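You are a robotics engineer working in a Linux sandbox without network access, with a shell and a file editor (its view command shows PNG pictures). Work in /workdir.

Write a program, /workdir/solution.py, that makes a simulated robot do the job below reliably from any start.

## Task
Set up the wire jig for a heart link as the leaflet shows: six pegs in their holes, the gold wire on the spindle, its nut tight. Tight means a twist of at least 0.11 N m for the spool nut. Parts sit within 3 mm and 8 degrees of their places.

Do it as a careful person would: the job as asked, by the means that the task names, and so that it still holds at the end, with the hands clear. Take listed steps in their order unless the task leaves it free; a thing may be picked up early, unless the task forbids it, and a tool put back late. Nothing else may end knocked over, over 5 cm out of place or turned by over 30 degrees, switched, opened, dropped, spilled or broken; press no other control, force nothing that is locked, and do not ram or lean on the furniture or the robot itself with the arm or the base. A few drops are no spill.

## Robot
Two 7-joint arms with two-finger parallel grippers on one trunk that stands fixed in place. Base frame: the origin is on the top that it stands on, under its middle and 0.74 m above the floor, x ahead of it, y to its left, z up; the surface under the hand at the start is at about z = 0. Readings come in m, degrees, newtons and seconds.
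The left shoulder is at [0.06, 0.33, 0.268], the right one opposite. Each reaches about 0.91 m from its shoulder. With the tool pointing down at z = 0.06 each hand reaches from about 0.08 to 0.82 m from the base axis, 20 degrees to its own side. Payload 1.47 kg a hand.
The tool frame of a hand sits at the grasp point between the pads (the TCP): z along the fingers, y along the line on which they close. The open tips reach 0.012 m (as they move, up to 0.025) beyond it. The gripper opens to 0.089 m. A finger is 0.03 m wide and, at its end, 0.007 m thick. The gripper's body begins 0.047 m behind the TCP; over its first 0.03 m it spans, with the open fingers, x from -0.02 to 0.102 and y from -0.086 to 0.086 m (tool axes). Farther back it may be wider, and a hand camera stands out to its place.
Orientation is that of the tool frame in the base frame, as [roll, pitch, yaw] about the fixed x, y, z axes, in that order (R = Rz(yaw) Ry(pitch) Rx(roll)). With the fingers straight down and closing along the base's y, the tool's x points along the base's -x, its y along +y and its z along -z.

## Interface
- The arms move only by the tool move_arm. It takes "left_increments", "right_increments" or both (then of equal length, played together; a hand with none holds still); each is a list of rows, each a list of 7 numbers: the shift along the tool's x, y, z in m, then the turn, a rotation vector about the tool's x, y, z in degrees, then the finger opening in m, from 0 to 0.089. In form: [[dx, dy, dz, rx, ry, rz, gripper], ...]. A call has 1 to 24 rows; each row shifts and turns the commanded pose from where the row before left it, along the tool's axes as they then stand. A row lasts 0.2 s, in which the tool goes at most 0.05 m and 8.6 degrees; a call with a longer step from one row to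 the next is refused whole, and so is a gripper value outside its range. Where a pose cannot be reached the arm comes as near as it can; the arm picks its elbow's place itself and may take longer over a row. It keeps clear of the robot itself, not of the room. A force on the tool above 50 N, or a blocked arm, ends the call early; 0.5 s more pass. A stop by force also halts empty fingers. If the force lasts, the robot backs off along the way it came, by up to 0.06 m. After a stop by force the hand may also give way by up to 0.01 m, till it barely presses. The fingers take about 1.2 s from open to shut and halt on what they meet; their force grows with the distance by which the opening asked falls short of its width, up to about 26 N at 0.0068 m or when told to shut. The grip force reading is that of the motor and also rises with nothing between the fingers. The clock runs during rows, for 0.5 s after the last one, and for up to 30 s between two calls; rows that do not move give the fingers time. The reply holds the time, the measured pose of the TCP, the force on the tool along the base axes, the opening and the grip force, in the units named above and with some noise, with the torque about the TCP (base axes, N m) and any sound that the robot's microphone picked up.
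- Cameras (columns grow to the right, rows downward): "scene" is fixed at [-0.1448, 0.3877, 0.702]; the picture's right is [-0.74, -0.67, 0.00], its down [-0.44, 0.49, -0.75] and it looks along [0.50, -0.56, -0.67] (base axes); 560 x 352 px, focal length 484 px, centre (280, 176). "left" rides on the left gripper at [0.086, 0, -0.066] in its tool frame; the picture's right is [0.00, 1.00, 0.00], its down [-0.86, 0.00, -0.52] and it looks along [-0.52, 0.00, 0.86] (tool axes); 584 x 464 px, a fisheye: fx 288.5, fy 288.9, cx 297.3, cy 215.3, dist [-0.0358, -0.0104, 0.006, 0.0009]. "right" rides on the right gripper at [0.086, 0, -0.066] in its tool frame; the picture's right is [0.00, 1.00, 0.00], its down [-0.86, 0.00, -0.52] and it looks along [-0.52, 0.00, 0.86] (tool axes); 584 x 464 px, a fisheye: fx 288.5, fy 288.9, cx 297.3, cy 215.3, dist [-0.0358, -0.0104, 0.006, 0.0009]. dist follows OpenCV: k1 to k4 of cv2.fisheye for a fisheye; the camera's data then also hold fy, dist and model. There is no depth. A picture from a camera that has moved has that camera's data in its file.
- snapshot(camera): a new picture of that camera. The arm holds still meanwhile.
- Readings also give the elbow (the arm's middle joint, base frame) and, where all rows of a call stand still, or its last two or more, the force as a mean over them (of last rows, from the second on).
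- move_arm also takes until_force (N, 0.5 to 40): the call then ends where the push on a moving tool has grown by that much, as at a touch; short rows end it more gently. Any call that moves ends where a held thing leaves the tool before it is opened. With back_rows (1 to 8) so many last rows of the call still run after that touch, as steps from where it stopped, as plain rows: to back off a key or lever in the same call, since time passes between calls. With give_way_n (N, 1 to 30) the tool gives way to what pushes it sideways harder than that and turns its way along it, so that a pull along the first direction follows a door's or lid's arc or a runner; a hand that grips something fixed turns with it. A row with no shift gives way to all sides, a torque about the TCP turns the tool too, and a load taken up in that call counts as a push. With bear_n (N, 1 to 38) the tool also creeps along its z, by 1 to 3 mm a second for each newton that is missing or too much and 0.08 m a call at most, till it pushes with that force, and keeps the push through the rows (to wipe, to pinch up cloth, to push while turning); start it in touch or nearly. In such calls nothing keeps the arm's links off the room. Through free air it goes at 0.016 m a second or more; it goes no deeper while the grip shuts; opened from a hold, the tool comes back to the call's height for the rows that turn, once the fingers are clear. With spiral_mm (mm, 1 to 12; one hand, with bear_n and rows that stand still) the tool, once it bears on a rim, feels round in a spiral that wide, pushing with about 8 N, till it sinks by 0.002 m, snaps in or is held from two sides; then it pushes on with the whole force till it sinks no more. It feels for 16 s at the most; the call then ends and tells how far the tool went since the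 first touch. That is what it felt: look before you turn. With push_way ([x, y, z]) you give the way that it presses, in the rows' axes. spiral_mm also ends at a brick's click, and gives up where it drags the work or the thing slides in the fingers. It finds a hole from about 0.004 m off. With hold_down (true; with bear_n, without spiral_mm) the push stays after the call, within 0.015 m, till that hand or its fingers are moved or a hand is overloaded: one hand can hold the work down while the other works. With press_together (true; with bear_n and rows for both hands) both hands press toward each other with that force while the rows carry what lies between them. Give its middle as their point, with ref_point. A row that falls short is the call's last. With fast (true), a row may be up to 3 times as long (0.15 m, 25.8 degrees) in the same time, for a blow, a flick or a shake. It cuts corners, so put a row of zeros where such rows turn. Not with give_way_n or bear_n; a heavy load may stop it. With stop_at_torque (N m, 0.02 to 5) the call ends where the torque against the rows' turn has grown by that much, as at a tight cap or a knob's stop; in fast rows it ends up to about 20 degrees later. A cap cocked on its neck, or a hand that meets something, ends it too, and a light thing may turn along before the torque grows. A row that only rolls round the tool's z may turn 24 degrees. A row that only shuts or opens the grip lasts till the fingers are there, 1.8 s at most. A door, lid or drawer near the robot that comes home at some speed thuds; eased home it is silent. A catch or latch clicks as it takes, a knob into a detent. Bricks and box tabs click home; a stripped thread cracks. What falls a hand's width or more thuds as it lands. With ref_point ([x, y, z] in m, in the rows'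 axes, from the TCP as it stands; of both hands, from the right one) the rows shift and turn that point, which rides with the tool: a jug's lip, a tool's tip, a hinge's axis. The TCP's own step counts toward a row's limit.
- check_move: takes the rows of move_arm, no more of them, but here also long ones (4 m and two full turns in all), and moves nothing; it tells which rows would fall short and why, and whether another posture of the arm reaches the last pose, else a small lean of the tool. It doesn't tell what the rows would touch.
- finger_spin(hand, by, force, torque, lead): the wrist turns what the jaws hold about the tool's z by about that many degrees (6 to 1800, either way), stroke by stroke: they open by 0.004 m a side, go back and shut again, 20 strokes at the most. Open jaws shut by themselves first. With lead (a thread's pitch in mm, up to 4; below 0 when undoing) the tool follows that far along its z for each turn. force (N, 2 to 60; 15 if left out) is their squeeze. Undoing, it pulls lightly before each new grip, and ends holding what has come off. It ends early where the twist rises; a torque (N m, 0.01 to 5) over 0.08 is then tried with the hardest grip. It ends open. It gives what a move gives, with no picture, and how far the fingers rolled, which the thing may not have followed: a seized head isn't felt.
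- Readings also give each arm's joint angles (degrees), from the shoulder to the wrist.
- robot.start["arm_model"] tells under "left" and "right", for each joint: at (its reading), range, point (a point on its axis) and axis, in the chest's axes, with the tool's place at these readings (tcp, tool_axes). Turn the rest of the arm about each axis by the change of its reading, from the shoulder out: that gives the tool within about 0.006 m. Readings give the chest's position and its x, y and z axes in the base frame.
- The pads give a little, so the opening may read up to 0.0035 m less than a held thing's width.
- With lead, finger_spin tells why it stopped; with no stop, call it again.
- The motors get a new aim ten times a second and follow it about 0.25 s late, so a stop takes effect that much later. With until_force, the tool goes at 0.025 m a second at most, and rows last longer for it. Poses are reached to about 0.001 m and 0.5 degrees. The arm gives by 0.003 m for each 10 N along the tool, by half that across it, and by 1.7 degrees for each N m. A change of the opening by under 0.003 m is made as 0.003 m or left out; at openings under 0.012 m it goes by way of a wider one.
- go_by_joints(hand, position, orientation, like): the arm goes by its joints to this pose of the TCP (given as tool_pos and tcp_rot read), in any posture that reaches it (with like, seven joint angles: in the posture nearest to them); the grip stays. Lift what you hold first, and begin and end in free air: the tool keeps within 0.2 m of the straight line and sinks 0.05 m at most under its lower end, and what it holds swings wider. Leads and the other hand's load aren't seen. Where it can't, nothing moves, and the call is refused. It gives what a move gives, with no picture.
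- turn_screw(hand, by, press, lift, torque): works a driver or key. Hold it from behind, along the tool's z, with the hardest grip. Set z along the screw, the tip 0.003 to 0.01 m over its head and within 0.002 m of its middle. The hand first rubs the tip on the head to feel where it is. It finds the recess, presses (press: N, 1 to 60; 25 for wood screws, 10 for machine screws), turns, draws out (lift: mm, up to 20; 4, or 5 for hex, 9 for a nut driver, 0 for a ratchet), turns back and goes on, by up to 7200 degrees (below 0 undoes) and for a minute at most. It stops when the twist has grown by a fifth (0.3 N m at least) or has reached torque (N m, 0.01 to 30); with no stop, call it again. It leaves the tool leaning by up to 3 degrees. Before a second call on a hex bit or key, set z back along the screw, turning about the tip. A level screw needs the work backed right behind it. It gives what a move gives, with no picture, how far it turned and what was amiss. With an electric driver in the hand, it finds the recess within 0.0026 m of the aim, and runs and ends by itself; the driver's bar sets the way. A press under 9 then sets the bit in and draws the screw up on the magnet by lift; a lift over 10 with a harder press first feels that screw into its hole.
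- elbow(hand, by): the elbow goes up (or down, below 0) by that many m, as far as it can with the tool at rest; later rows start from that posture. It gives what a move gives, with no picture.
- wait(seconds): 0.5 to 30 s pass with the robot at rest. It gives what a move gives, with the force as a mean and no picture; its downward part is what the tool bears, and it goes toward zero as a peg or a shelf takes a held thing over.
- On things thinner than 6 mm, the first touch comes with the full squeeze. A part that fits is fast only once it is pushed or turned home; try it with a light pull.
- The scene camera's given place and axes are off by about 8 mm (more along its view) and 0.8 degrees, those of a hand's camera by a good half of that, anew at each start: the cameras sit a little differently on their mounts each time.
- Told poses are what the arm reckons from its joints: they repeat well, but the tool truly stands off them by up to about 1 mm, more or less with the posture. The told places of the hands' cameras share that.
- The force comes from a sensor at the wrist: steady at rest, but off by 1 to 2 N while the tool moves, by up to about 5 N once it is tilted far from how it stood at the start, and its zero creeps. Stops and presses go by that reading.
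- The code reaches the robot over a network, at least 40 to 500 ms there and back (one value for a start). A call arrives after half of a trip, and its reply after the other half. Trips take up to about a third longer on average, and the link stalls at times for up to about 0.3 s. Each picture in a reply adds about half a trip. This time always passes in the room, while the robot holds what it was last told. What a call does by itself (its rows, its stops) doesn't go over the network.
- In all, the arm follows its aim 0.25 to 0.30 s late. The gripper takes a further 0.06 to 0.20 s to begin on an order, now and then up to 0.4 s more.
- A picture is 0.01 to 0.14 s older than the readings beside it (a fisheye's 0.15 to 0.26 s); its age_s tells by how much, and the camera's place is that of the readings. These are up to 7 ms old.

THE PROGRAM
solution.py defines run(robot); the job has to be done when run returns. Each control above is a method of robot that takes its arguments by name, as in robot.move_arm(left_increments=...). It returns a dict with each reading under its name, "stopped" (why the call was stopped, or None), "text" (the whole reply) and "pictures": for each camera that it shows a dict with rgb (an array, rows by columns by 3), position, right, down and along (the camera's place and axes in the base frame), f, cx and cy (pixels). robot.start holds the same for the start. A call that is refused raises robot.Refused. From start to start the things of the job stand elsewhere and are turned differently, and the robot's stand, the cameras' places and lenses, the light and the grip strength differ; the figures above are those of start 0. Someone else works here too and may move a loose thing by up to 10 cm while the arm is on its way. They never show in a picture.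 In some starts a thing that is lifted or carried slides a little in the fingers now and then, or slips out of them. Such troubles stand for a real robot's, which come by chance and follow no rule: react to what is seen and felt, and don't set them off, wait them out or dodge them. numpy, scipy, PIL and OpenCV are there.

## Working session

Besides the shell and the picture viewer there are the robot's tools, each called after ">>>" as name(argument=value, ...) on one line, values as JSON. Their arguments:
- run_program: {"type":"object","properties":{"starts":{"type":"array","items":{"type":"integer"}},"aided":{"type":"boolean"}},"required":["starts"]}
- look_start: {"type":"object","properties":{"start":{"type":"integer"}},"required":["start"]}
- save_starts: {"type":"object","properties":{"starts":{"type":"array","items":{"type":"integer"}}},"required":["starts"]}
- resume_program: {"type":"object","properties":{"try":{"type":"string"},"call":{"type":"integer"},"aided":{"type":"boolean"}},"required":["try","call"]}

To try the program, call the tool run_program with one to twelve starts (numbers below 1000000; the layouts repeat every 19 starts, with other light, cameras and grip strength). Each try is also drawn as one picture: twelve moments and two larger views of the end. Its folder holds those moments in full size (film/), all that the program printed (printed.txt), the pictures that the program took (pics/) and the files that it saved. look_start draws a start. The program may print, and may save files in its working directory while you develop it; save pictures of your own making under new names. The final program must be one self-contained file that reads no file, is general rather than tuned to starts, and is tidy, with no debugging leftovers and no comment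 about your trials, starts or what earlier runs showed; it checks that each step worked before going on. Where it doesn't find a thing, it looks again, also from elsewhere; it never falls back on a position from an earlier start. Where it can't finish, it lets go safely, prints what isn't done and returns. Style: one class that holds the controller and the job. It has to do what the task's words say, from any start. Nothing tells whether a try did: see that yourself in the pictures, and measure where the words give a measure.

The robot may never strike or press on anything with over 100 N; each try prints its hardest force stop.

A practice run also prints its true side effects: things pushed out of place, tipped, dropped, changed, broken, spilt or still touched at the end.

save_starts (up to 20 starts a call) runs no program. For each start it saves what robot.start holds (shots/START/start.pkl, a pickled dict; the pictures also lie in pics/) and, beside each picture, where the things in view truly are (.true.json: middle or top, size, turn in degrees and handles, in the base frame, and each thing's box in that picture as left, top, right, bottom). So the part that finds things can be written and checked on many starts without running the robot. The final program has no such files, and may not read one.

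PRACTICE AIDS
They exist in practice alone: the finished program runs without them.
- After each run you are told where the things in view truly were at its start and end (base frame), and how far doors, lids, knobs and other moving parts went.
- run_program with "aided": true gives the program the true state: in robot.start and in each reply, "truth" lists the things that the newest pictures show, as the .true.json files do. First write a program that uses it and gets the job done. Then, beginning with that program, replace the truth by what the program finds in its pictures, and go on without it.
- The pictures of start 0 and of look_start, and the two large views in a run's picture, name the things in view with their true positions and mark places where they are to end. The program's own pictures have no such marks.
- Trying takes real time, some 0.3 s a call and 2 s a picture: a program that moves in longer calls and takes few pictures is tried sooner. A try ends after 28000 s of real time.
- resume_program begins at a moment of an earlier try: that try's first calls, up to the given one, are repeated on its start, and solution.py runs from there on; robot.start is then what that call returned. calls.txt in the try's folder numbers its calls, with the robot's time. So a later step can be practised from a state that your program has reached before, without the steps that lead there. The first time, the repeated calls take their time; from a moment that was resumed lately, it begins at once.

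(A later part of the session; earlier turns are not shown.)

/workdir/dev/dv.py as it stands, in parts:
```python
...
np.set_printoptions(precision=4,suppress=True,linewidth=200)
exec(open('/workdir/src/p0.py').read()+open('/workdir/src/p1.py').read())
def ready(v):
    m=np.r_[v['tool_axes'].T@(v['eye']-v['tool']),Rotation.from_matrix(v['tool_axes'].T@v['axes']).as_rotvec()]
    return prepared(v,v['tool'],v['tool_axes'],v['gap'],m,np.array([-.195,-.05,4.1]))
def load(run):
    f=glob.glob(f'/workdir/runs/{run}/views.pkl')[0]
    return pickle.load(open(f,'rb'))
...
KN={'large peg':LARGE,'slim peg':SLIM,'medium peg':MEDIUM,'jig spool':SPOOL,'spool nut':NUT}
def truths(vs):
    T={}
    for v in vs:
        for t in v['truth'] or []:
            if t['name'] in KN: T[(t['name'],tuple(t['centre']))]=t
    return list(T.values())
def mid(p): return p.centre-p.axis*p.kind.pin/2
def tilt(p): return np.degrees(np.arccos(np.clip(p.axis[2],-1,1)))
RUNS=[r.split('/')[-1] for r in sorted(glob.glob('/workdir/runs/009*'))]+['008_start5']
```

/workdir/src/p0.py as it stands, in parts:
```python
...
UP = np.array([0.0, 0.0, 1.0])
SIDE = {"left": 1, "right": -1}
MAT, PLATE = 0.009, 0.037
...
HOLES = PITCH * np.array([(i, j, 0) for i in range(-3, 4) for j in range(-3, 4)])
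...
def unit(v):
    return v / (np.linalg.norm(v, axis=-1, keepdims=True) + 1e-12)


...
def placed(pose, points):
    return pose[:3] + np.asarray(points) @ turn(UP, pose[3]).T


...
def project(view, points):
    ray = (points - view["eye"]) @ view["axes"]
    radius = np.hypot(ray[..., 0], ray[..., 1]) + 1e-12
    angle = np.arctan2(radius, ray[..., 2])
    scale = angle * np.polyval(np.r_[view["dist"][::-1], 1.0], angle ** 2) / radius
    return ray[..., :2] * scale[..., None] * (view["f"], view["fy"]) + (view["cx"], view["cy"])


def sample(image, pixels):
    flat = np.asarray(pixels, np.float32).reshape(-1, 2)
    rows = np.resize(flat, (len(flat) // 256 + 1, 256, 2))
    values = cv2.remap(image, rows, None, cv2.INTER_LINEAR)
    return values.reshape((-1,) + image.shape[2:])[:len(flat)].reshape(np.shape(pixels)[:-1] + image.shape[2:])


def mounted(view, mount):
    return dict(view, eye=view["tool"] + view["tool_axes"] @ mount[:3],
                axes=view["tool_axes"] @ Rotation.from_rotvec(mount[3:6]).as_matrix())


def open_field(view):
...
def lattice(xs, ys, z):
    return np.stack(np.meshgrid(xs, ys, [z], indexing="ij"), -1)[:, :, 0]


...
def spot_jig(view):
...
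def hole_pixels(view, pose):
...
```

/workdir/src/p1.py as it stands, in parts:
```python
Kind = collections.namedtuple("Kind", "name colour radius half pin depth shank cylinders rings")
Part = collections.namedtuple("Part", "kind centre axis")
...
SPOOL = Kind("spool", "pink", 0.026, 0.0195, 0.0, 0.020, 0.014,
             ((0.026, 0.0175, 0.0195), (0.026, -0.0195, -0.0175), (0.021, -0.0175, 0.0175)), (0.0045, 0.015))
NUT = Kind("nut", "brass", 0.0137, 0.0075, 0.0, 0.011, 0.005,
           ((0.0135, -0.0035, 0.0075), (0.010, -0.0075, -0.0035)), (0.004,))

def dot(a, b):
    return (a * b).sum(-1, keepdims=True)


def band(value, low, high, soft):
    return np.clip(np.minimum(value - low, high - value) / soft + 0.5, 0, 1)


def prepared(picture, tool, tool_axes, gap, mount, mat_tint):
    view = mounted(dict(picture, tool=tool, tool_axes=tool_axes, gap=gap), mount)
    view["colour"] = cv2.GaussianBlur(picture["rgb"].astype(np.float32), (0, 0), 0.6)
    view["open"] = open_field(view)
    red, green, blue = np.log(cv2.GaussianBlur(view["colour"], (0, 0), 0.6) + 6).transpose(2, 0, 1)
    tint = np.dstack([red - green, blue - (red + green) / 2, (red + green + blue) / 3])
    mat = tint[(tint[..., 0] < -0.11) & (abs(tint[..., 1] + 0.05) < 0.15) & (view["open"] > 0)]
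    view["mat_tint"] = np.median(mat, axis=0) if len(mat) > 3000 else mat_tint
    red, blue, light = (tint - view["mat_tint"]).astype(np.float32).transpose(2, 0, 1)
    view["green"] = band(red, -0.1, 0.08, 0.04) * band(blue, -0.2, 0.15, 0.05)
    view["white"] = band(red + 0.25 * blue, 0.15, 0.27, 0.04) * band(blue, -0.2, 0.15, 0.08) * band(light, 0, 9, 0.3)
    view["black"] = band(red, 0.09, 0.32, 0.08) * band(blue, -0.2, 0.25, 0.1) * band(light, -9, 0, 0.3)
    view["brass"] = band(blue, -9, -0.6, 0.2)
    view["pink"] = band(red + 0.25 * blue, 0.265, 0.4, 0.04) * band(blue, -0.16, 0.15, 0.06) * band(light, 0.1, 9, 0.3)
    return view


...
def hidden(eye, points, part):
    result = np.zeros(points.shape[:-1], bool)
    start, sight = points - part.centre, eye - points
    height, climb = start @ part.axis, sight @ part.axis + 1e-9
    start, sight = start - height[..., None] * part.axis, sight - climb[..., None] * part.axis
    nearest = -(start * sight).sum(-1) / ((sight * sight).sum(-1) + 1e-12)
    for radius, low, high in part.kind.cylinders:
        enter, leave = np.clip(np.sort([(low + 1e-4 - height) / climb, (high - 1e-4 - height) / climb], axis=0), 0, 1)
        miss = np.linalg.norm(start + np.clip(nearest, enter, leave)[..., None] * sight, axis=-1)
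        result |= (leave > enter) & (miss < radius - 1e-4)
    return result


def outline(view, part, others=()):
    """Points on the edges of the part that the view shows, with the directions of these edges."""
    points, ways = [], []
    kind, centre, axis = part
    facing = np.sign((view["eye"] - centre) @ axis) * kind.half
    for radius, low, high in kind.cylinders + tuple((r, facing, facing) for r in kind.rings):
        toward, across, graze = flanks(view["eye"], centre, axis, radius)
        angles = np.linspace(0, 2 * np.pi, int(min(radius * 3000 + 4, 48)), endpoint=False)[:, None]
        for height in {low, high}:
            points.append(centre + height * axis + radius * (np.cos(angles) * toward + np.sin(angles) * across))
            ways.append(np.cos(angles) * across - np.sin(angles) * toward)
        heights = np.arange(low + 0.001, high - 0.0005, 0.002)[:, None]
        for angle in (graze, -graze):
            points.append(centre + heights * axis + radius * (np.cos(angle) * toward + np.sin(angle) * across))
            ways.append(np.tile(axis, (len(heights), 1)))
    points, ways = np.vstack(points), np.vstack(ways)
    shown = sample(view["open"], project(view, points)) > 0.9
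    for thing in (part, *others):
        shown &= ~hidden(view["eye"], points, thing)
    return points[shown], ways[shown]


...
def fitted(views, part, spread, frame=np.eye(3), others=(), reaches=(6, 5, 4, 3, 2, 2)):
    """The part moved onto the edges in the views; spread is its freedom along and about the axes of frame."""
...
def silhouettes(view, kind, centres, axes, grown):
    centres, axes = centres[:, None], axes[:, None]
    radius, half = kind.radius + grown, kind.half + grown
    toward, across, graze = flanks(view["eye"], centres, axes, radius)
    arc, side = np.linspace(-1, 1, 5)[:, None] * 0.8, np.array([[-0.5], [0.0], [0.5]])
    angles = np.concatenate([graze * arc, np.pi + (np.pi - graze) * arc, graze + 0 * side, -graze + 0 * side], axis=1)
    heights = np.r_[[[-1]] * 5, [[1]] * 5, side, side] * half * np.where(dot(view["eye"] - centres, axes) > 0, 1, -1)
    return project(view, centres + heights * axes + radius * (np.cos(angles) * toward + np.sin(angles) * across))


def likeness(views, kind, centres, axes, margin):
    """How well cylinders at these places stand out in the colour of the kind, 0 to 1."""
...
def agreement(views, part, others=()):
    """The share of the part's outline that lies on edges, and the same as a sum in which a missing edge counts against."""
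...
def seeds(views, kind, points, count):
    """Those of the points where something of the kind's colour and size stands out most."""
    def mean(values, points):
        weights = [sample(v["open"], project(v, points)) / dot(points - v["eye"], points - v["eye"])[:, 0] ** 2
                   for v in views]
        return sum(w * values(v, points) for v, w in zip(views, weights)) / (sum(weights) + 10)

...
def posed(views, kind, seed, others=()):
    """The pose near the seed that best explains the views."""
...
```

View /workdir/a.png

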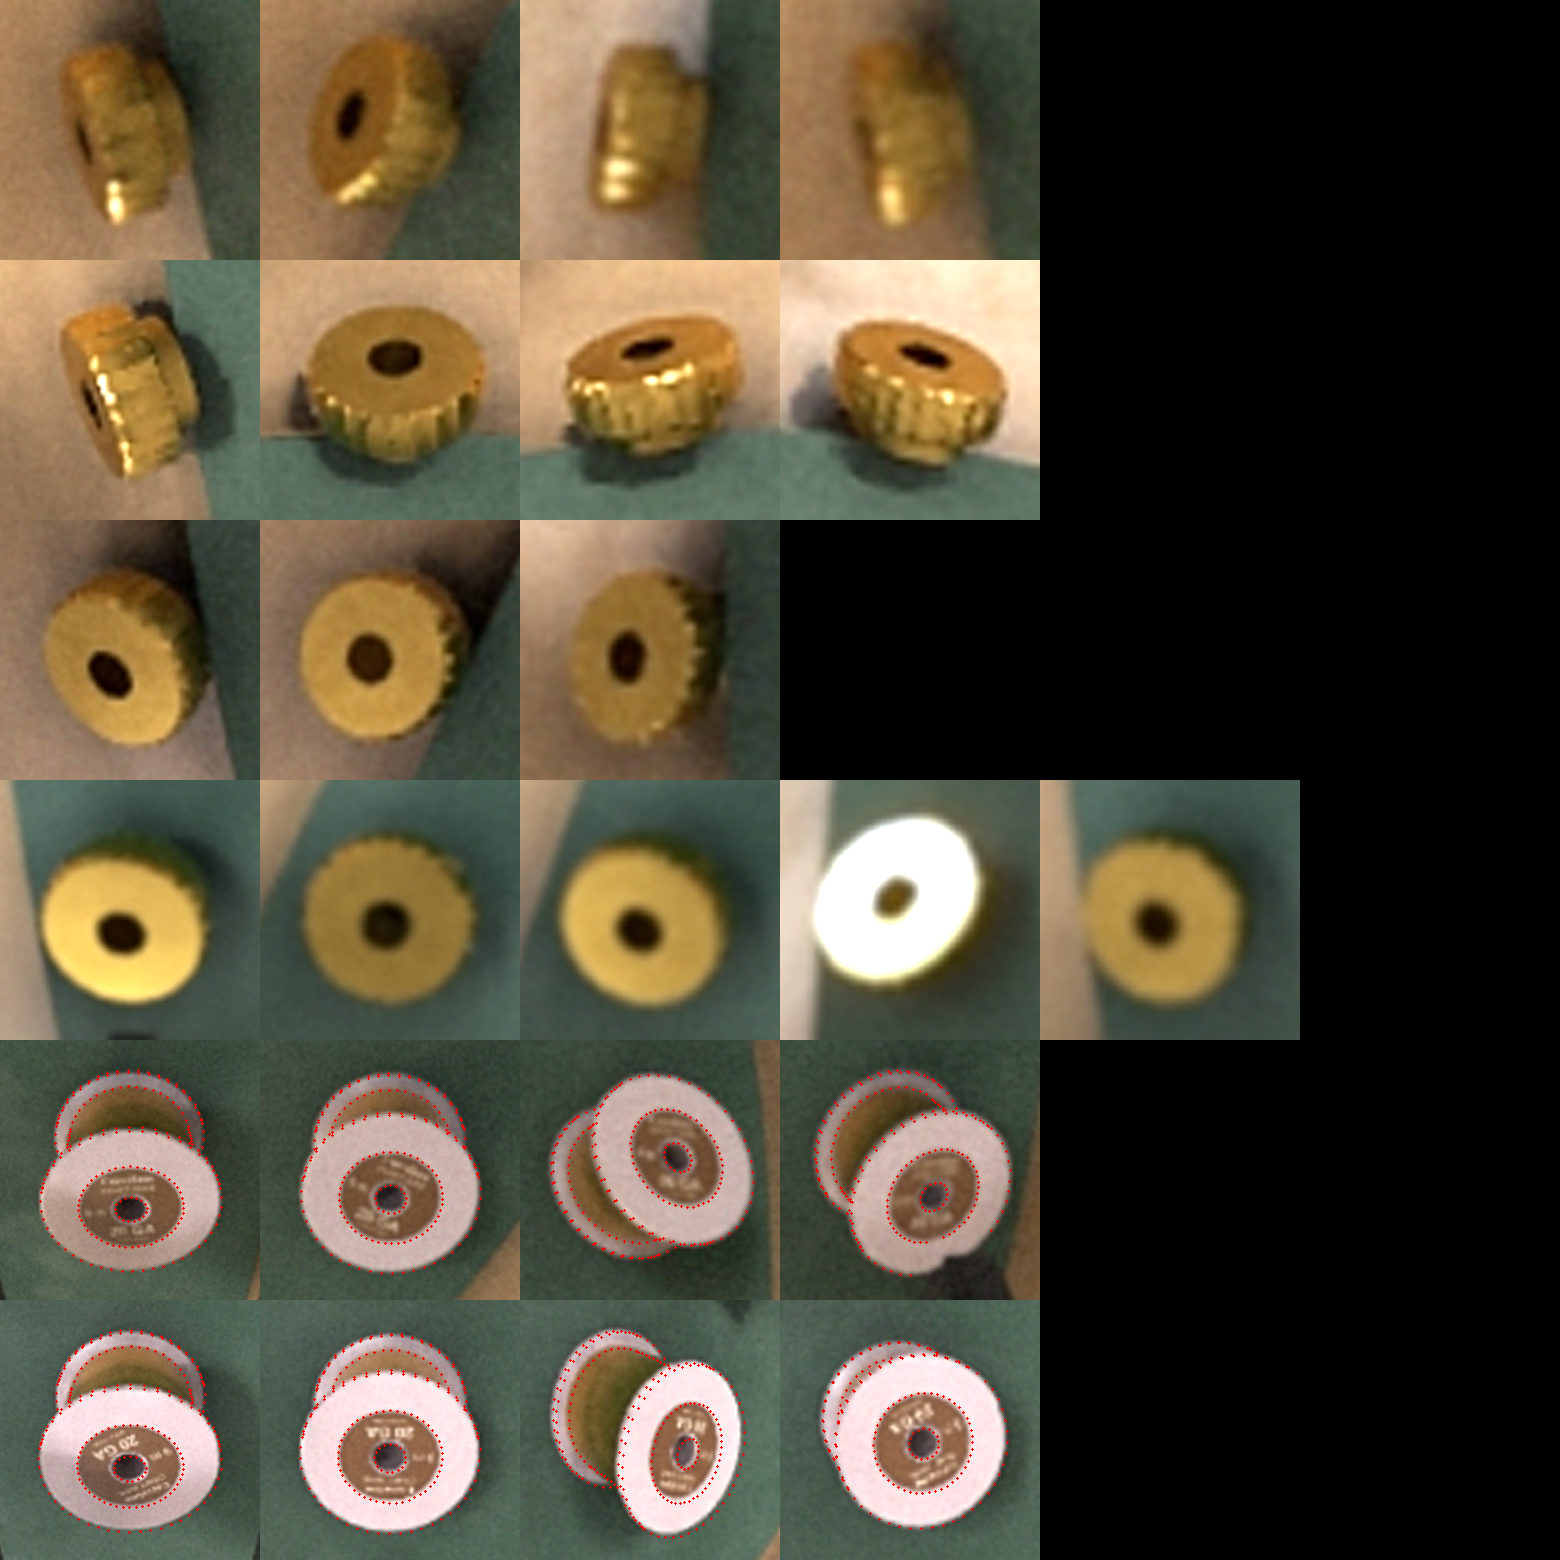

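```bash
cd /workdir; cat >> src/p0.py <<'EOF'


def calibrated(views, mount):
    """The camera's place on its hand, from views of the jig's holes, and the error left in pixels."""
    sightings = [(view, spot_jig(view)) for view in views]
    sightings = [(view, found[0], *hole_pixels(view, found[0])) for view, found in sightings if found]
    if len(sightings) < 4:
        return mount, np.inf

    def errors(x):
        holes = placed((x[6], x[7], PLATE, x[8]), HOLES)
        return np.concatenate([(project(mounted(view, x), holes) - pixels)[clean].ravel()
                               for view, _, pixels, clean in sightings])

    fit = least_squares(errors, np.r_[mount, sightings[0][1][[0, 1, 3]]], loss="soft_l1", f_scale=0.3,
                        x_scale=[1e-3] * 3 + [1e-2] * 3 + [1e-3, 1e-3, 1])
    return fit.x[:6], np.percentile(abs(fit.fun), 90)
EOF
python - <<'EOF'
s=open('/workdir/src/p1.py').read()
s=s.replace('''    radius, half = kind.radius + grown, kind.half + grown
    toward''','''    radius, low, high = np.add(kind.cylinders[0], (grown, -grown, grown))
    toward''')
s=s.replace('''    heights = np.r_[[[-1]] * 5, [[1]] * 5, side, side] * half * np.where(dot(view["eye"] - centres, axes) > 0, 1, -1)
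''','''    heights = (high + low) / 2 + (high - low) / 2 * np.r_[[[-1]] * 5, [[1]] * 5, side, side]
    heights = heights * np.where(dot(view["eye"] - centres, axes) > 0, 1, -1)
''')
s=s.replace("((0.0135, -0.0035, 0.0075), (0.010, -0.0075, -0.0035))","((0.0135, -0.0025, 0.0075), (0.009, -0.0075, -0.0025))")
s=s.replace('''        for height in {low, high}:
            points.append(centre + height * axis + radius * (np.cos(angles) * toward + np.sin(angles) * across))''','''        bevel = BEVEL * (high > low)
        for height in {low + bevel, high - bevel}:
            points.append(centre + height * axis + (radius - bevel) * (np.cos(angles) * toward + np.sin(angles) * across))''')
s=s.replace("(low + 1e-4 - height)","(low + BEVEL + 1e-4 - height)").replace("(high - 1e-4 - height)","(high - BEVEL - 1e-4 - height)").replace("miss < radius - 1e-4","miss < radius - BEVEL - 1e-4")
s=s.replace("\n\nKind =","\n\nBEVEL = 0.0002\nKind =",1)
s=s.replace('''band(blue, -9, -0.6, 0.2)''','''np.maximum(band(blue, -9, -0.6, 0.2), 0.7 * band(view["colour"][..., 1], 245, 999, 10))''')
open('/workdir/src/p1.py','w').write(s)
EOF
cd dev; cat > t_cal.py <<'EOF'
from dv import *
for r in RUNS:
    vs=load(r)
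    for h in SIDE:
        V=[ready(v) for v in vs if v['hand']==h and v['tag'] in('survey','cal')][2:]
        v=V[0]; m=np.r_[v['tool_axes'].T@(v['eye']-v['tool']),Rotation.from_matrix(v['tool_axes'].T@v['axes']).as_rotvec()]
        t0=time.time();m2,e=calibrated(V,m); print(r,h,((m2-m)*1e3).round(1),round(e,2),round(time.time()-t0,1))
        vs=[mounted(v,m2) if v['hand']==h else v for v in vs]
    pickle.dump(vs,open(f'/workdir/runs/{r}/views.pkl','wb'))
EOF
python t_cal.py; cat > t_tune.py <<'EOF'
from dv import *
import dv
D={k:[] for k in KN}
for r in RUNS:
    vs=load(r); T=truths(vs)
    for t in T:
        c=np.array(t['centre'])
        if t['tilt']: continue
        V=[ready(v) for v in vs if v['tag']!='survey' and np.linalg.norm(v['eye']-c)<.2 and (v['hand']=='left')==(c[1]>0) and sample(open_field(v),project(v,c[None]))[0]>.9]
        V=sorted(V,key=lambda v:np.linalg.norm(v['eye']-c))[:3]
        if V: D[t['name']].append((c,V))
def ev(n,k):
    E=[];A=[];E1=[]
    for c,V in D[n]:
        p=Part(k,c+UP*k.pin/2,UP); p=fitted(V,p,(.01,.01,.01,.01,.01,.01),reaches=(3,2,2,2)); E.append(mid(p)-c);A.append(agreement(V,p)[0])
        q=fitted(V[:1],p,(.01,.01,.01,.01,.01,.01),reaches=(2,2,2)); E1.append((q.centre-p.centre)@unit(p.centre-V[0]['eye']))
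    return 'err %s sd %s agree %.3f single-depth %.1f+-%.1f'%((np.mean(E,0)*1e3).round(1),(np.std(E,0)*1e3).round(1),np.mean(A),np.mean(E1)*1e3,np.std(E1)*1e3)
for b in (0,.0002,.0004):
    dv.BEVEL=b
    for n,k in KN.items(): print(b,n,ev(n,k))
dv.BEVEL=.0002
for r in (.013,.0135,.014):
    for lo in (-.0035,-.0025,-.0015): print(r,lo,ev('spool nut',NUT._replace(cylinders=((r,lo,.0075),(.009,-.0075,lo)))))
for r in (.0035,.004,.0045): print(r,ev('spool nut',NUT._replace(rings=(r,))))
for r in (.0145,.015,.0155): print(r,ev('jig spool',SPOOL._replace(rings=(.0045,r))))
for r in (.02,.021,.022): print(r,ev('jig spool',SPOOL._replace(cylinders=SPOOL.cylinders[:2]+((r,-.0175,.0175),))))
EOF
python t_tune.py
```

```text
009_start11 left [-0.4  1.2 -0.1 10.1 -3.7 -5.8] 0.49 3.1
009_start11 right [ 0.3  0.9  0.6  2.8 -5.8 -1.3] 0.38 3.1
009_start17 left [-1.2  0.2 -1.2  8.2  5.7  0.7] 0.31 3.1
009_start17 right [ 0.3 -0.2  0.4 -2.9 -1.  -0.1] 0.31 3.1
009_start20 left [-0.1  0.3 -0.1  2.6 -0.7 -1.4] 0.23 3.1
009_start20 right [-0.2 -1.1 -0.2 -4.6  6.2  1.6] 0.43 3.1
009_start23 left [ 0.4  0.5  0.1 -0.6 -4.3  1.3] 0.4 3.1
009_start23 right [-0.3  0.3 -0.5  4.  -0.1 -2.1] 0.36 3.1
009_start26 left [ 0.4  0.6  0.2  0.4 -4.7  0.4] 0.33 3.2
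009_start26 right [  1.1   1.3   1.3   1.9 -12.9  -8.6] 0.45 3.1
009_start33 left [-1.7  0.5 -2.6 12.7  6.7 -0.5] 0.53 3.3
009_start33 right [-0.8 -0.1 -1.1  3.8  5.1  1.1] 0.4 3.2
008_start5 left [-0.5  0.2 -0.8  2.9  2.3  2.5] 0.58 3.1
008_start5 right [ 0.5 -0.6  0.5 -5.7  0.  -0. ] 0.36 3.1
0 large peg err [-0.2  0.1 -0. ] sd [0.4 0.9 1.4] agree 0.791 single-depth 0.9+-1.6
0 slim peg err [-0.5  0.7 -1. ] sd [0.5 1.2 1.7] agree 0.689 single-depth 4.2+-1.9
0 medium peg err [-0.3  1.3 -2.1] sd [0.5 1.7 2.7] agree 0.739 single-depth 3.5+-2.9
0 jig spool err [-0.2 -0.3 -1.3] sd [0.3 0.6 0.3] agree 0.709 single-depth 0.5+-0.6
0 spool nut err [-0.9 -0.5 -2.2] sd [0.5 0.9 0.4] agree 0.805 single-depth 0.0+-0.0
0.0002 large peg err [-0.2  0.2  0.4] sd [0.4 1.1 1.6] agree 0.783 single-depth -0.7+-1.7
0.0002 slim peg err [-0.5  0.6 -0.8] sd [0.5 1.  1.5] agree 0.697 single-depth 2.1+-1.2
0.0002 medium peg err [-0.3  0.8 -1.3] sd [0.5 1.  1.7] agree 0.762 single-depth 1.4+-2.3
0.0002 jig spool err [-0.2  0.  -0.8] sd [0.3 0.4 0.2] agree 0.706 single-depth 0.1+-0.4
0.0002 spool nut err [ 0.   0.7 -0.2] sd [0.3 1.  0.4] agree 0.807 single-depth -0.2+-0.2
0.0004 large peg err [-0.2  0.3  0.8] sd [0.5 1.4 1.9] agree 0.706 single-depth -2.6+-1.9
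0.0004 slim peg err [-0.4  0.5 -0.6] sd [0.4 0.8 1.3] agree 0.672 single-depth 0.5+-1.5
0.0004 medium peg err [-0.4  0.2 -0.5] sd [0.5 0.5 0.9] agree 0.747 single-depth -0.7+-2.0
0.0004 jig spool err [-0.2  0.3 -0.3] sd [0.3 0.3 0.4] agree 0.681 single-depth -0.3+-0.5
0.0004 spool nut err [1.1 2.  2. ] sd [1.  1.  0.5] agree 0.802 single-depth -0.2+-0.1
0.013 -0.0035 err [1.1 2.3 2.7] sd [0.8 0.8 0.7] agree 0.732 single-depth -0.7+-0.7
0.013 -0.0025 err [1.8 3.2 3.8] sd [1.4 1.  0.7] agree 0.783 single-depth -0.3+-0.2
0.013 -0.0015 err [2.5 4.1 4.9] sd [1.9 0.9 0.4] agree 0.791 single-depth -0.6+-0.4
0.0135 -0.0035 err [-0.6 -0.1 -1.3] sd [0.4 0.9 0.5] agree 0.761 single-depth -0.2+-0.3
0.0135 -0.0025 err [ 0.   0.7 -0.2] sd [0.3 1.  0.4] agree 0.807 single-depth -0.2+-0.2
0.0135 -0.0015 err [0.8 1.5 0.9] sd [0.9 1.1 0.6] agree 0.815 single-depth -0.2+-0.1
0.014 -0.0035 err [-2.4 -2.6 -5.2] sd [1.5 0.8 0.6] agree 0.769 single-depth 0.2+-0.2
0.014 -0.0025 err [-1.8 -1.9 -4.3] sd [1.  1.  0.6] agree 0.814 single-depth 0.1+-0.0
0.014 -0.0015 err [-1.  -1.  -3.1] sd [0.6 1.2 0.9] agree 0.820 single-depth 0.0+-0.1
0.0035 err [0.2 0.9 0.1] sd [0.4 0.9 0.4] agree 0.770 single-depth -0.2+-0.1
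0.004 err [ 0.   0.7 -0.2] sd [0.3 1.  0.4] agree 0.807 single-depth -0.2+-0.2
0.0045 err [-0.1  0.5 -0.5] sd [0.3 0.9 0.4] agree 0.750 single-depth -0.1+-0.2
0.0145 err [-0.2  0.1 -0.6] sd [0.3 0.4 0.2] agree 0.782 single-depth -0.0+-0.5
0.015 err [-0.2  0.  -0.8] sd [0.3 0.4 0.2] agree 0.706 single-depth 0.1+-0.4
0.0155 err [-0.2  0.  -0.9] sd [0.2 0.4 0.2] agree 0.625 single-depth 0.2+-0.5
0.02 err [-0.2 -0.  -0.9] sd [0.3 0.4 0.2] agree 0.661 single-depth 0.2+-0.4
0.021 err [-0.2  0.  -0.8] sd [0.3 0.4 0.2] agree 0.706 single-depth 0.1+-0.4
0.022 err [-0.2 -0.2 -1. ] sd [0.3 0.6 0.3] agree 0.716 single-depth 0.3+-0.4
```

```bash
cd /workdir; python - <<'EOF'
s=open('/workdir/src/p1.py').read()
a=s.index('BEVEL = '); b=s.index('def dot')
s=s[:a]+'''Kind = collections.namedtuple("Kind", "name colour radius half pin bevel depth shank cylinders rings")
Part = collections.namedtuple("Part", "kind centre axis")


def peg(name, colour, radius, half, bevel, depth, shank):
    return Kind(name, colour, radius, half, 0.010, bevel, depth, shank,
                ((radius, -half, half), (0.002, -half - 0.010, -half)), ())


LARGE = peg("large peg", "white", 0.011, 0.008, 0.00015, 0.012, 0.005)
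SLIM = peg("slim peg", "brass", 0.004, 0.014, 0.00035, 0.014, 0.011)
MEDIUM = peg("medium peg", "black", 0.006, 0.011, 0.00035, 0.014, 0.007)
SPOOL = Kind("spool", "pink", 0.026, 0.0195, 0.0, 0.00025, 0.020, 0.014,
             ((0.026, 0.0175, 0.0195), (0.026, -0.0195, -0.0175), (0.0215, -0.0175, 0.0175)), (0.0045, 0.0145))
NUT = Kind("nut", "brass", 0.0137, 0.0075, 0.0, 0.0002, 0.010, 0.005,
           ((0.0136, -0.002, 0.0075), (0.009, -0.0075, -0.002)), (0.004,))


'''+s[b:]
s=s.replace("bevel = BEVEL * (high > low)","bevel = kind.bevel * (high > low)")
s=s.replace("(low + BEVEL + 1e-4 - height)","(low + inset - height)").replace("(high - BEVEL - 1e-4 - height)","(high - inset - height)").replace("miss < radius - BEVEL - 1e-4","miss < radius - inset")
s=s.replace("    result = np.zeros(points.shape[:-1], bool)\n","    result, inset = np.zeros(points.shape[:-1], bool), part.kind.bevel + 1e-4\n")
open('/workdir/src/p1.py','w').write(s)
EOF
cd dev; cat > t_sur.py <<'EOF'
from dv import *
for r in RUNS:
    vs=load(r); T=truths(vs); V=[ready(v) for v in vs if v['tag']=='survey']
    b=[t for v in vs for t in v['truth'] if t['name']=='work board'][0]['centre']
    t0=time.time()
    pts=np.vstack([lattice(np.arange(.10,b[0]+.165,.003),np.arange(-.55,.55,.003),z).reshape(-1,3) for z in (.014,.022,.030,.038,.046)])
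    for n,k in KN.items():
        out=[]
        for s in seeds(V,k,pts,5):
            W=sorted([v for v in V if sample(v['open'],project(v,s[None]))[0]>.9],key=lambda v:np.linalg.norm(v['eye']-s))[:3]
            p=posed(W,k,s); a=agreement(W,p); l=likeness(W,k,p.centre[None],p.axis[None],.002)[0]
            t=min([t for t in T if t['name']==n],key=lambda t:np.linalg.norm(t['centre']-mid(p))); e=np.linalg.norm(t['centre']-mid(p))*1e3
            out.append(('OK(%.0f t%d/%d'%(e,tilt(p),t['tilt']) if e<12 else 'x(%d,%d,%d'%tuple((mid(p)-[b[0],b[1],0])*1e3))+' a%.2f l%.2f)'%(a[0],l))
        print(r[4:],n[:7],' '.join(out))
    print('%.1fs'%(time.time()-t0))
EOF
python t_sur.py
```

```text
Traceback (most recent call last):
  File "/workdir/dev/t_sur.py", line 11, in <module>
    p=posed(W,k,s); a=agreement(W,p); l=likeness(W,k,p.centre[None],p.axis[None],.002)[0]
  File "<string>", line 387, in posed
AttributeError: 'float' object has no attribute 'reshape'
```

```bash
cd /workdir/dev; sed -i "s/\[0\]>.9\],key/[0]>0],key/" t_sur.py; python t_sur.py
```

```text
start11 large p OK(1 t90/90 a0.90 l0.96) OK(7 t0/0 a0.90 l0.98) OK(4 t0/0 a0.92 l0.98) x(109,-439,29 a0.42 l0.37) x(-72,84,35 a0.61 l0.69)
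start11 slim pe OK(2 t0/0 a0.75 l0.96) OK(1 t0/0 a0.79 l0.94) x(-134,-206,8 a0.43 l0.57) x(-118,-209,30 a0.44 l0.60) x(-63,-170,3 a0.51 l0.39)
start11 medium  OK(1 t0/0 a0.81 l0.81) OK(2 t0/0 a0.74 l0.88) x(-2,183,5 a0.55 l0.59) x(-45,-155,20 a0.43 l0.26) x(-134,-228,28 a0.44 l0.49)
start11 jig spo OK(1 t0/0 a0.87 l0.92) OK(1 t0/0 a0.87 l0.93) x(-33,25,34 a0.34 l0.71) x(-146,-244,72 a0.30 l0.44) x(-160,79,29 a0.37 l0.39)
start11 spool n OK(0 t0/0 a0.72 l0.70) x(15,237,44 a0.40 l0.42) x(-53,308,24 a0.44 l0.56)
17.1s
start17 large p OK(0 t0/0 a0.91 l0.99) OK(1 t0/0 a0.89 l0.95) x(-73,85,30 a0.56 l0.70) x(44,85,29 a0.53 l0.70) OK(0 t0/0 a0.91 l0.99)
start17 slim pe OK(0 t0/0 a0.81 l0.97) OK(8 t0/0 a0.85 l0.94) x(-156,-227,19 a0.69 l0.75) x(-135,-237,48 a0.61 l0.68) x(80,-218,2 a0.57 l0.46)
start17 medium  OK(1 t0/0 a0.84 l0.92) OK(1 t0/0 a0.80 l0.81) x(53,27,26 a0.40 l0.47) x(54,61,22 a0.46 l0.48) x(57,-12,16 a0.41 l0.42)
start17 jig spo OK(0 t0/0 a0.87 l0.99) x(97,-227,12 a0.41 l0.63) x(-37,34,4 a0.39 l0.54) x(-222,-280,64 a0.33 l0.42) x(-130,-40,69 a0.13 l0.40)
start17 spool n OK(1 t54/51 a0.64 l0.82) x(24,251,20 a0.46 l0.54) x(-59,310,17 a0.46 l0.52) OK(10 t156/51 a0.61 l0.55) x(82,-210,23 a0.41 l0.37)
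18.6s
start20 large p OK(7 t0/0 a0.79 l0.98) OK(3 t0/0 a0.78 l0.92) OK(8 t0/0 a0.79 l0.98) x(-212,-247,33 a0.47 l0.47) x(-248,-218,3 a0.52 l0.56)
start20 slim pe OK(1 t0/0 a0.75 l0.98) OK(2 t0/0 a0.75 l0.94) x(-92,-235,9 a0.45 l0.71) x(91,31,26 a0.49 l0.47) x(-84,-233,35 a0.50 l0.62)
start20 medium  OK(1 t0/0 a0.76 l0.83) OK(1 t2/0 a0.73 l0.72) x(-125,-400,15 a0.26 l0.54) x(-148,-405,4 a0.26 l0.45) x(57,80,6 a0.40 l0.48)
start20 jig spo OK(2 t0/0 a0.81 l0.95) OK(3 t0/0 a0.78 l0.95) x(-149,-247,65 a0.30 l0.46) x(-39,15,-11 a0.39 l0.52) x(-265,-232,36 a0.26 l0.34)
start20 spool n OK(1 t0/0 a0.68 l0.91) x(22,237,40 a0.41 l0.52) x(-58,307,22 a0.49 l0.41) x(97,35,15 a0.46 l0.44) OK(3 t20/0 a0.61 l0.86)
18.1s
start23 large p OK(1 t0/0 a0.78 l0.99) x(-30,148,36 a0.61 l0.96) OK(0 t0/0 a0.88 l0.88) x(167,116,38 a0.63 l0.76) x(34,79,38 a0.47 l0.68)
start23 slim pe OK(0 t0/0 a0.66 l0.94) OK(1 t0/0 a0.73 l0.84) x(-142,-214,17 a0.48 l0.62) x(-118,-213,43 a0.44 l0.41) x(-139,-205,30 a0.51 l0.64)
start23 medium  OK(1 t0/0 a0.80 l0.76) x(89,322,48 a0.57 l0.80) x(-175,-414,3 a0.54 l0.52) x(-170,-448,50 a0.59 l0.37) x(-119,-223,32 a0.61 l0.62)
start23 jig spo OK(1 t0/0 a0.90 l0.93) OK(1 t0/0 a0.93 l0.90) x(-11,30,36 a0.36 l0.49) x(-170,289,44 a0.38 l0.38) x(-14,32,33 a0.36 l0.32)
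start23 spool n OK(1 t0/0 a0.68 l0.81) x(-131,-214,30 a0.48 l0.54) x(-56,308,20 a0.42 l0.54) x(-136,-205,29 a0.50 l0.65) x(25,239,43 a0.39 l0.50)
24.9s
start26 large p OK(1 t0/0 a0.83 l0.99) OK(1 t97/90 a0.72 l0.90) x(172,197,33 a0.60 l0.74) x(155,-199,42 a0.54 l0.68) x(41,-83,36 a0.40 l0.68)
start26 slim pe OK(1 t0/0 a0.72 l0.98) OK(0 t0/0 a0.73 l0.96) x(-137,-260,10 a0.52 l0.61) x(-118,-253,38 a0.56 l0.60) x(-72,313,12 a0.56 l0.52)
start26 medium  OK(1 t0/0 a0.74 l0.79) OK(2 t0/0 a0.73 l0.81) x(50,-12,42 a0.44 l0.52) x(-17,-65,31 a0.51 l0.52) x(-35,213,31 a0.62 l0.52)
start26 jig spo OK(2 t0/0 a0.63 l0.86) x(-4,35,20 a0.38 l0.49) x(-150,379,45 a0.33 l0.31) x(-18,36,21 a0.34 l0.41) x(-153,-356,53 a0.32 l0.40)
start26 spool n OK(2 t0/0 a0.60 l0.76) x(-59,307,21 a0.47 l0.51) x(15,238,36 a0.53 l0.54) OK(7 t0/0 a0.76 l0.88) OK(8 t141/0 a0.51 l0.50)
21.4s
start33 large p OK(1 t0/0 a0.66 l0.98) OK(4 t0/0 a0.90 l0.99) OK(4 t0/0 a0.91 l0.99) x(-73,85,31 a0.61 l0.70) x(103,-389,40 a0.34 l0.42)
start33 slim pe OK(1 t0/0 a0.72 l0.96) OK(6 t179/0 a0.68 l0.90) x(-140,-284,43 a0.58 l0.80) x(-160,-287,13 a0.54 l0.65) x(33,-154,23 a0.47 l0.34)
start33 medium  OK(3 t0/0 a0.70 l0.94) x(98,305,36 a0.76 l0.81) x(-17,-61,51 a0.48 l0.37) OK(10 t59/0 a0.61 l0.68) x(-151,-260,17 a0.65 l0.35)
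start33 jig spo OK(1 t0/0 a0.89 l0.90) x(-153,-241,57 a0.33 l0.52) OK(1 t0/0 a0.88 l0.92) x(-122,596,64 a0.36 l0.36) x(-229,-236,35 a0.30 l0.42)
start33 spool n x(-158,-279,21 a0.60 l0.95) OK(1 t9/11 a0.87 l0.97) x(14,237,47 a0.42 l0.43) x(-52,307,24 a0.46 l0.53) x(30,-155,13 a0.38 l0.41)
17.4s
start5 large p OK(2 t0/0 a0.85 l0.98) OK(2 t0/0 a0.88 l0.98) x(-220,406,52 a0.66 l0.83) x(-218,-250,53 a0.68 l0.78) x(-242,-222,17 a0.56 l0.73)
start5 slim pe OK(1 t0/0 a0.63 l0.95) OK(1 t0/0 a0.75 l0.96) x(-157,-248,11 a0.59 l0.81) x(98,-110,18 a0.48 l0.52) x(87,-108,38 a0.41 l0.42)
start5 medium  OK(1 t1/0 a0.58 l0.82) OK(3 t0/0 a0.65 l0.68) x(139,-133,10 a0.52 l0.41) x(144,-74,20 a0.65 l0.46) x(-118,-400,4 a0.34 l0.40)
start5 jig spo OK(2 t0/0 a0.83 l0.84) OK(2 t0/0 a0.71 l0.82) x(-239,-258,45 a0.55 l0.73) x(-35,33,23 a0.35 l0.37) x(-240,358,47 a0.51 l0.70)
start5 spool n OK(2 t48/49 a0.71 l0.94) x(106,-105,6 a0.40 l0.66) x(27,252,25 a0.44 l0.47) x(-55,309,24 a0.43 l0.47) x(98,-101,19 a0.43 l0.46)
19.8s
```

```bash
cd /workdir/dev; cat > t_leaf.py <<'EOF'
from dv import *
for r in RUNS[:5]:
    vs=load(r); V=[ready(v) for v in vs if v['tag'] in('survey','cal')]
    b=[t for v in vs for t in v['truth'] if t['name']=='work board'][0]['centre']; L=[t for v in vs for t in v['truth'] if t['name']=='leaflet'][0]['centre']
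    best=[]
    for foot in np.arange(.16,.19,.002):
        for lean in np.arange(10,40,1.):
            P=lattice(np.arange(.02,.15,.002),L[1]+np.arange(-.15,.15,.002),0); h=P[...,0].copy(); P[...,0]=b[0]+foot+h*np.sin(np.radians(lean)); P[...,2]=h*np.cos(np.radians(lean))
            I=[];W=[]
            for v in (V[2],V[3],V[5],V[10]):
                px=project(v,P); g=sample(v['colour'][...,1].copy(),px); I.append(g-cv2.GaussianBlur(g,(0,0),4)); W.append(sample(v['open'],px))
            best.append((sum((I[i]*I[j]*W[i]*W[j]).sum() for i in range(4) for j in range(i)),foot,lean))
    print(r,np.array(max(best)),L[0]-b[0])
EOF
python t_leaf.py
```

```text
009_start11 [2074181.5         0.168      30.   ] 0.27
009_start17 [1709962.75        0.172      30.   ] 0.27
009_start20 [1338187.125       0.166      30.   ] 0.264
009_start23 [2052174.          0.166      38.   ] 0.26599999999999996
009_start26 [1945710.875       0.16       35.   ] 0.26999999999999996
```

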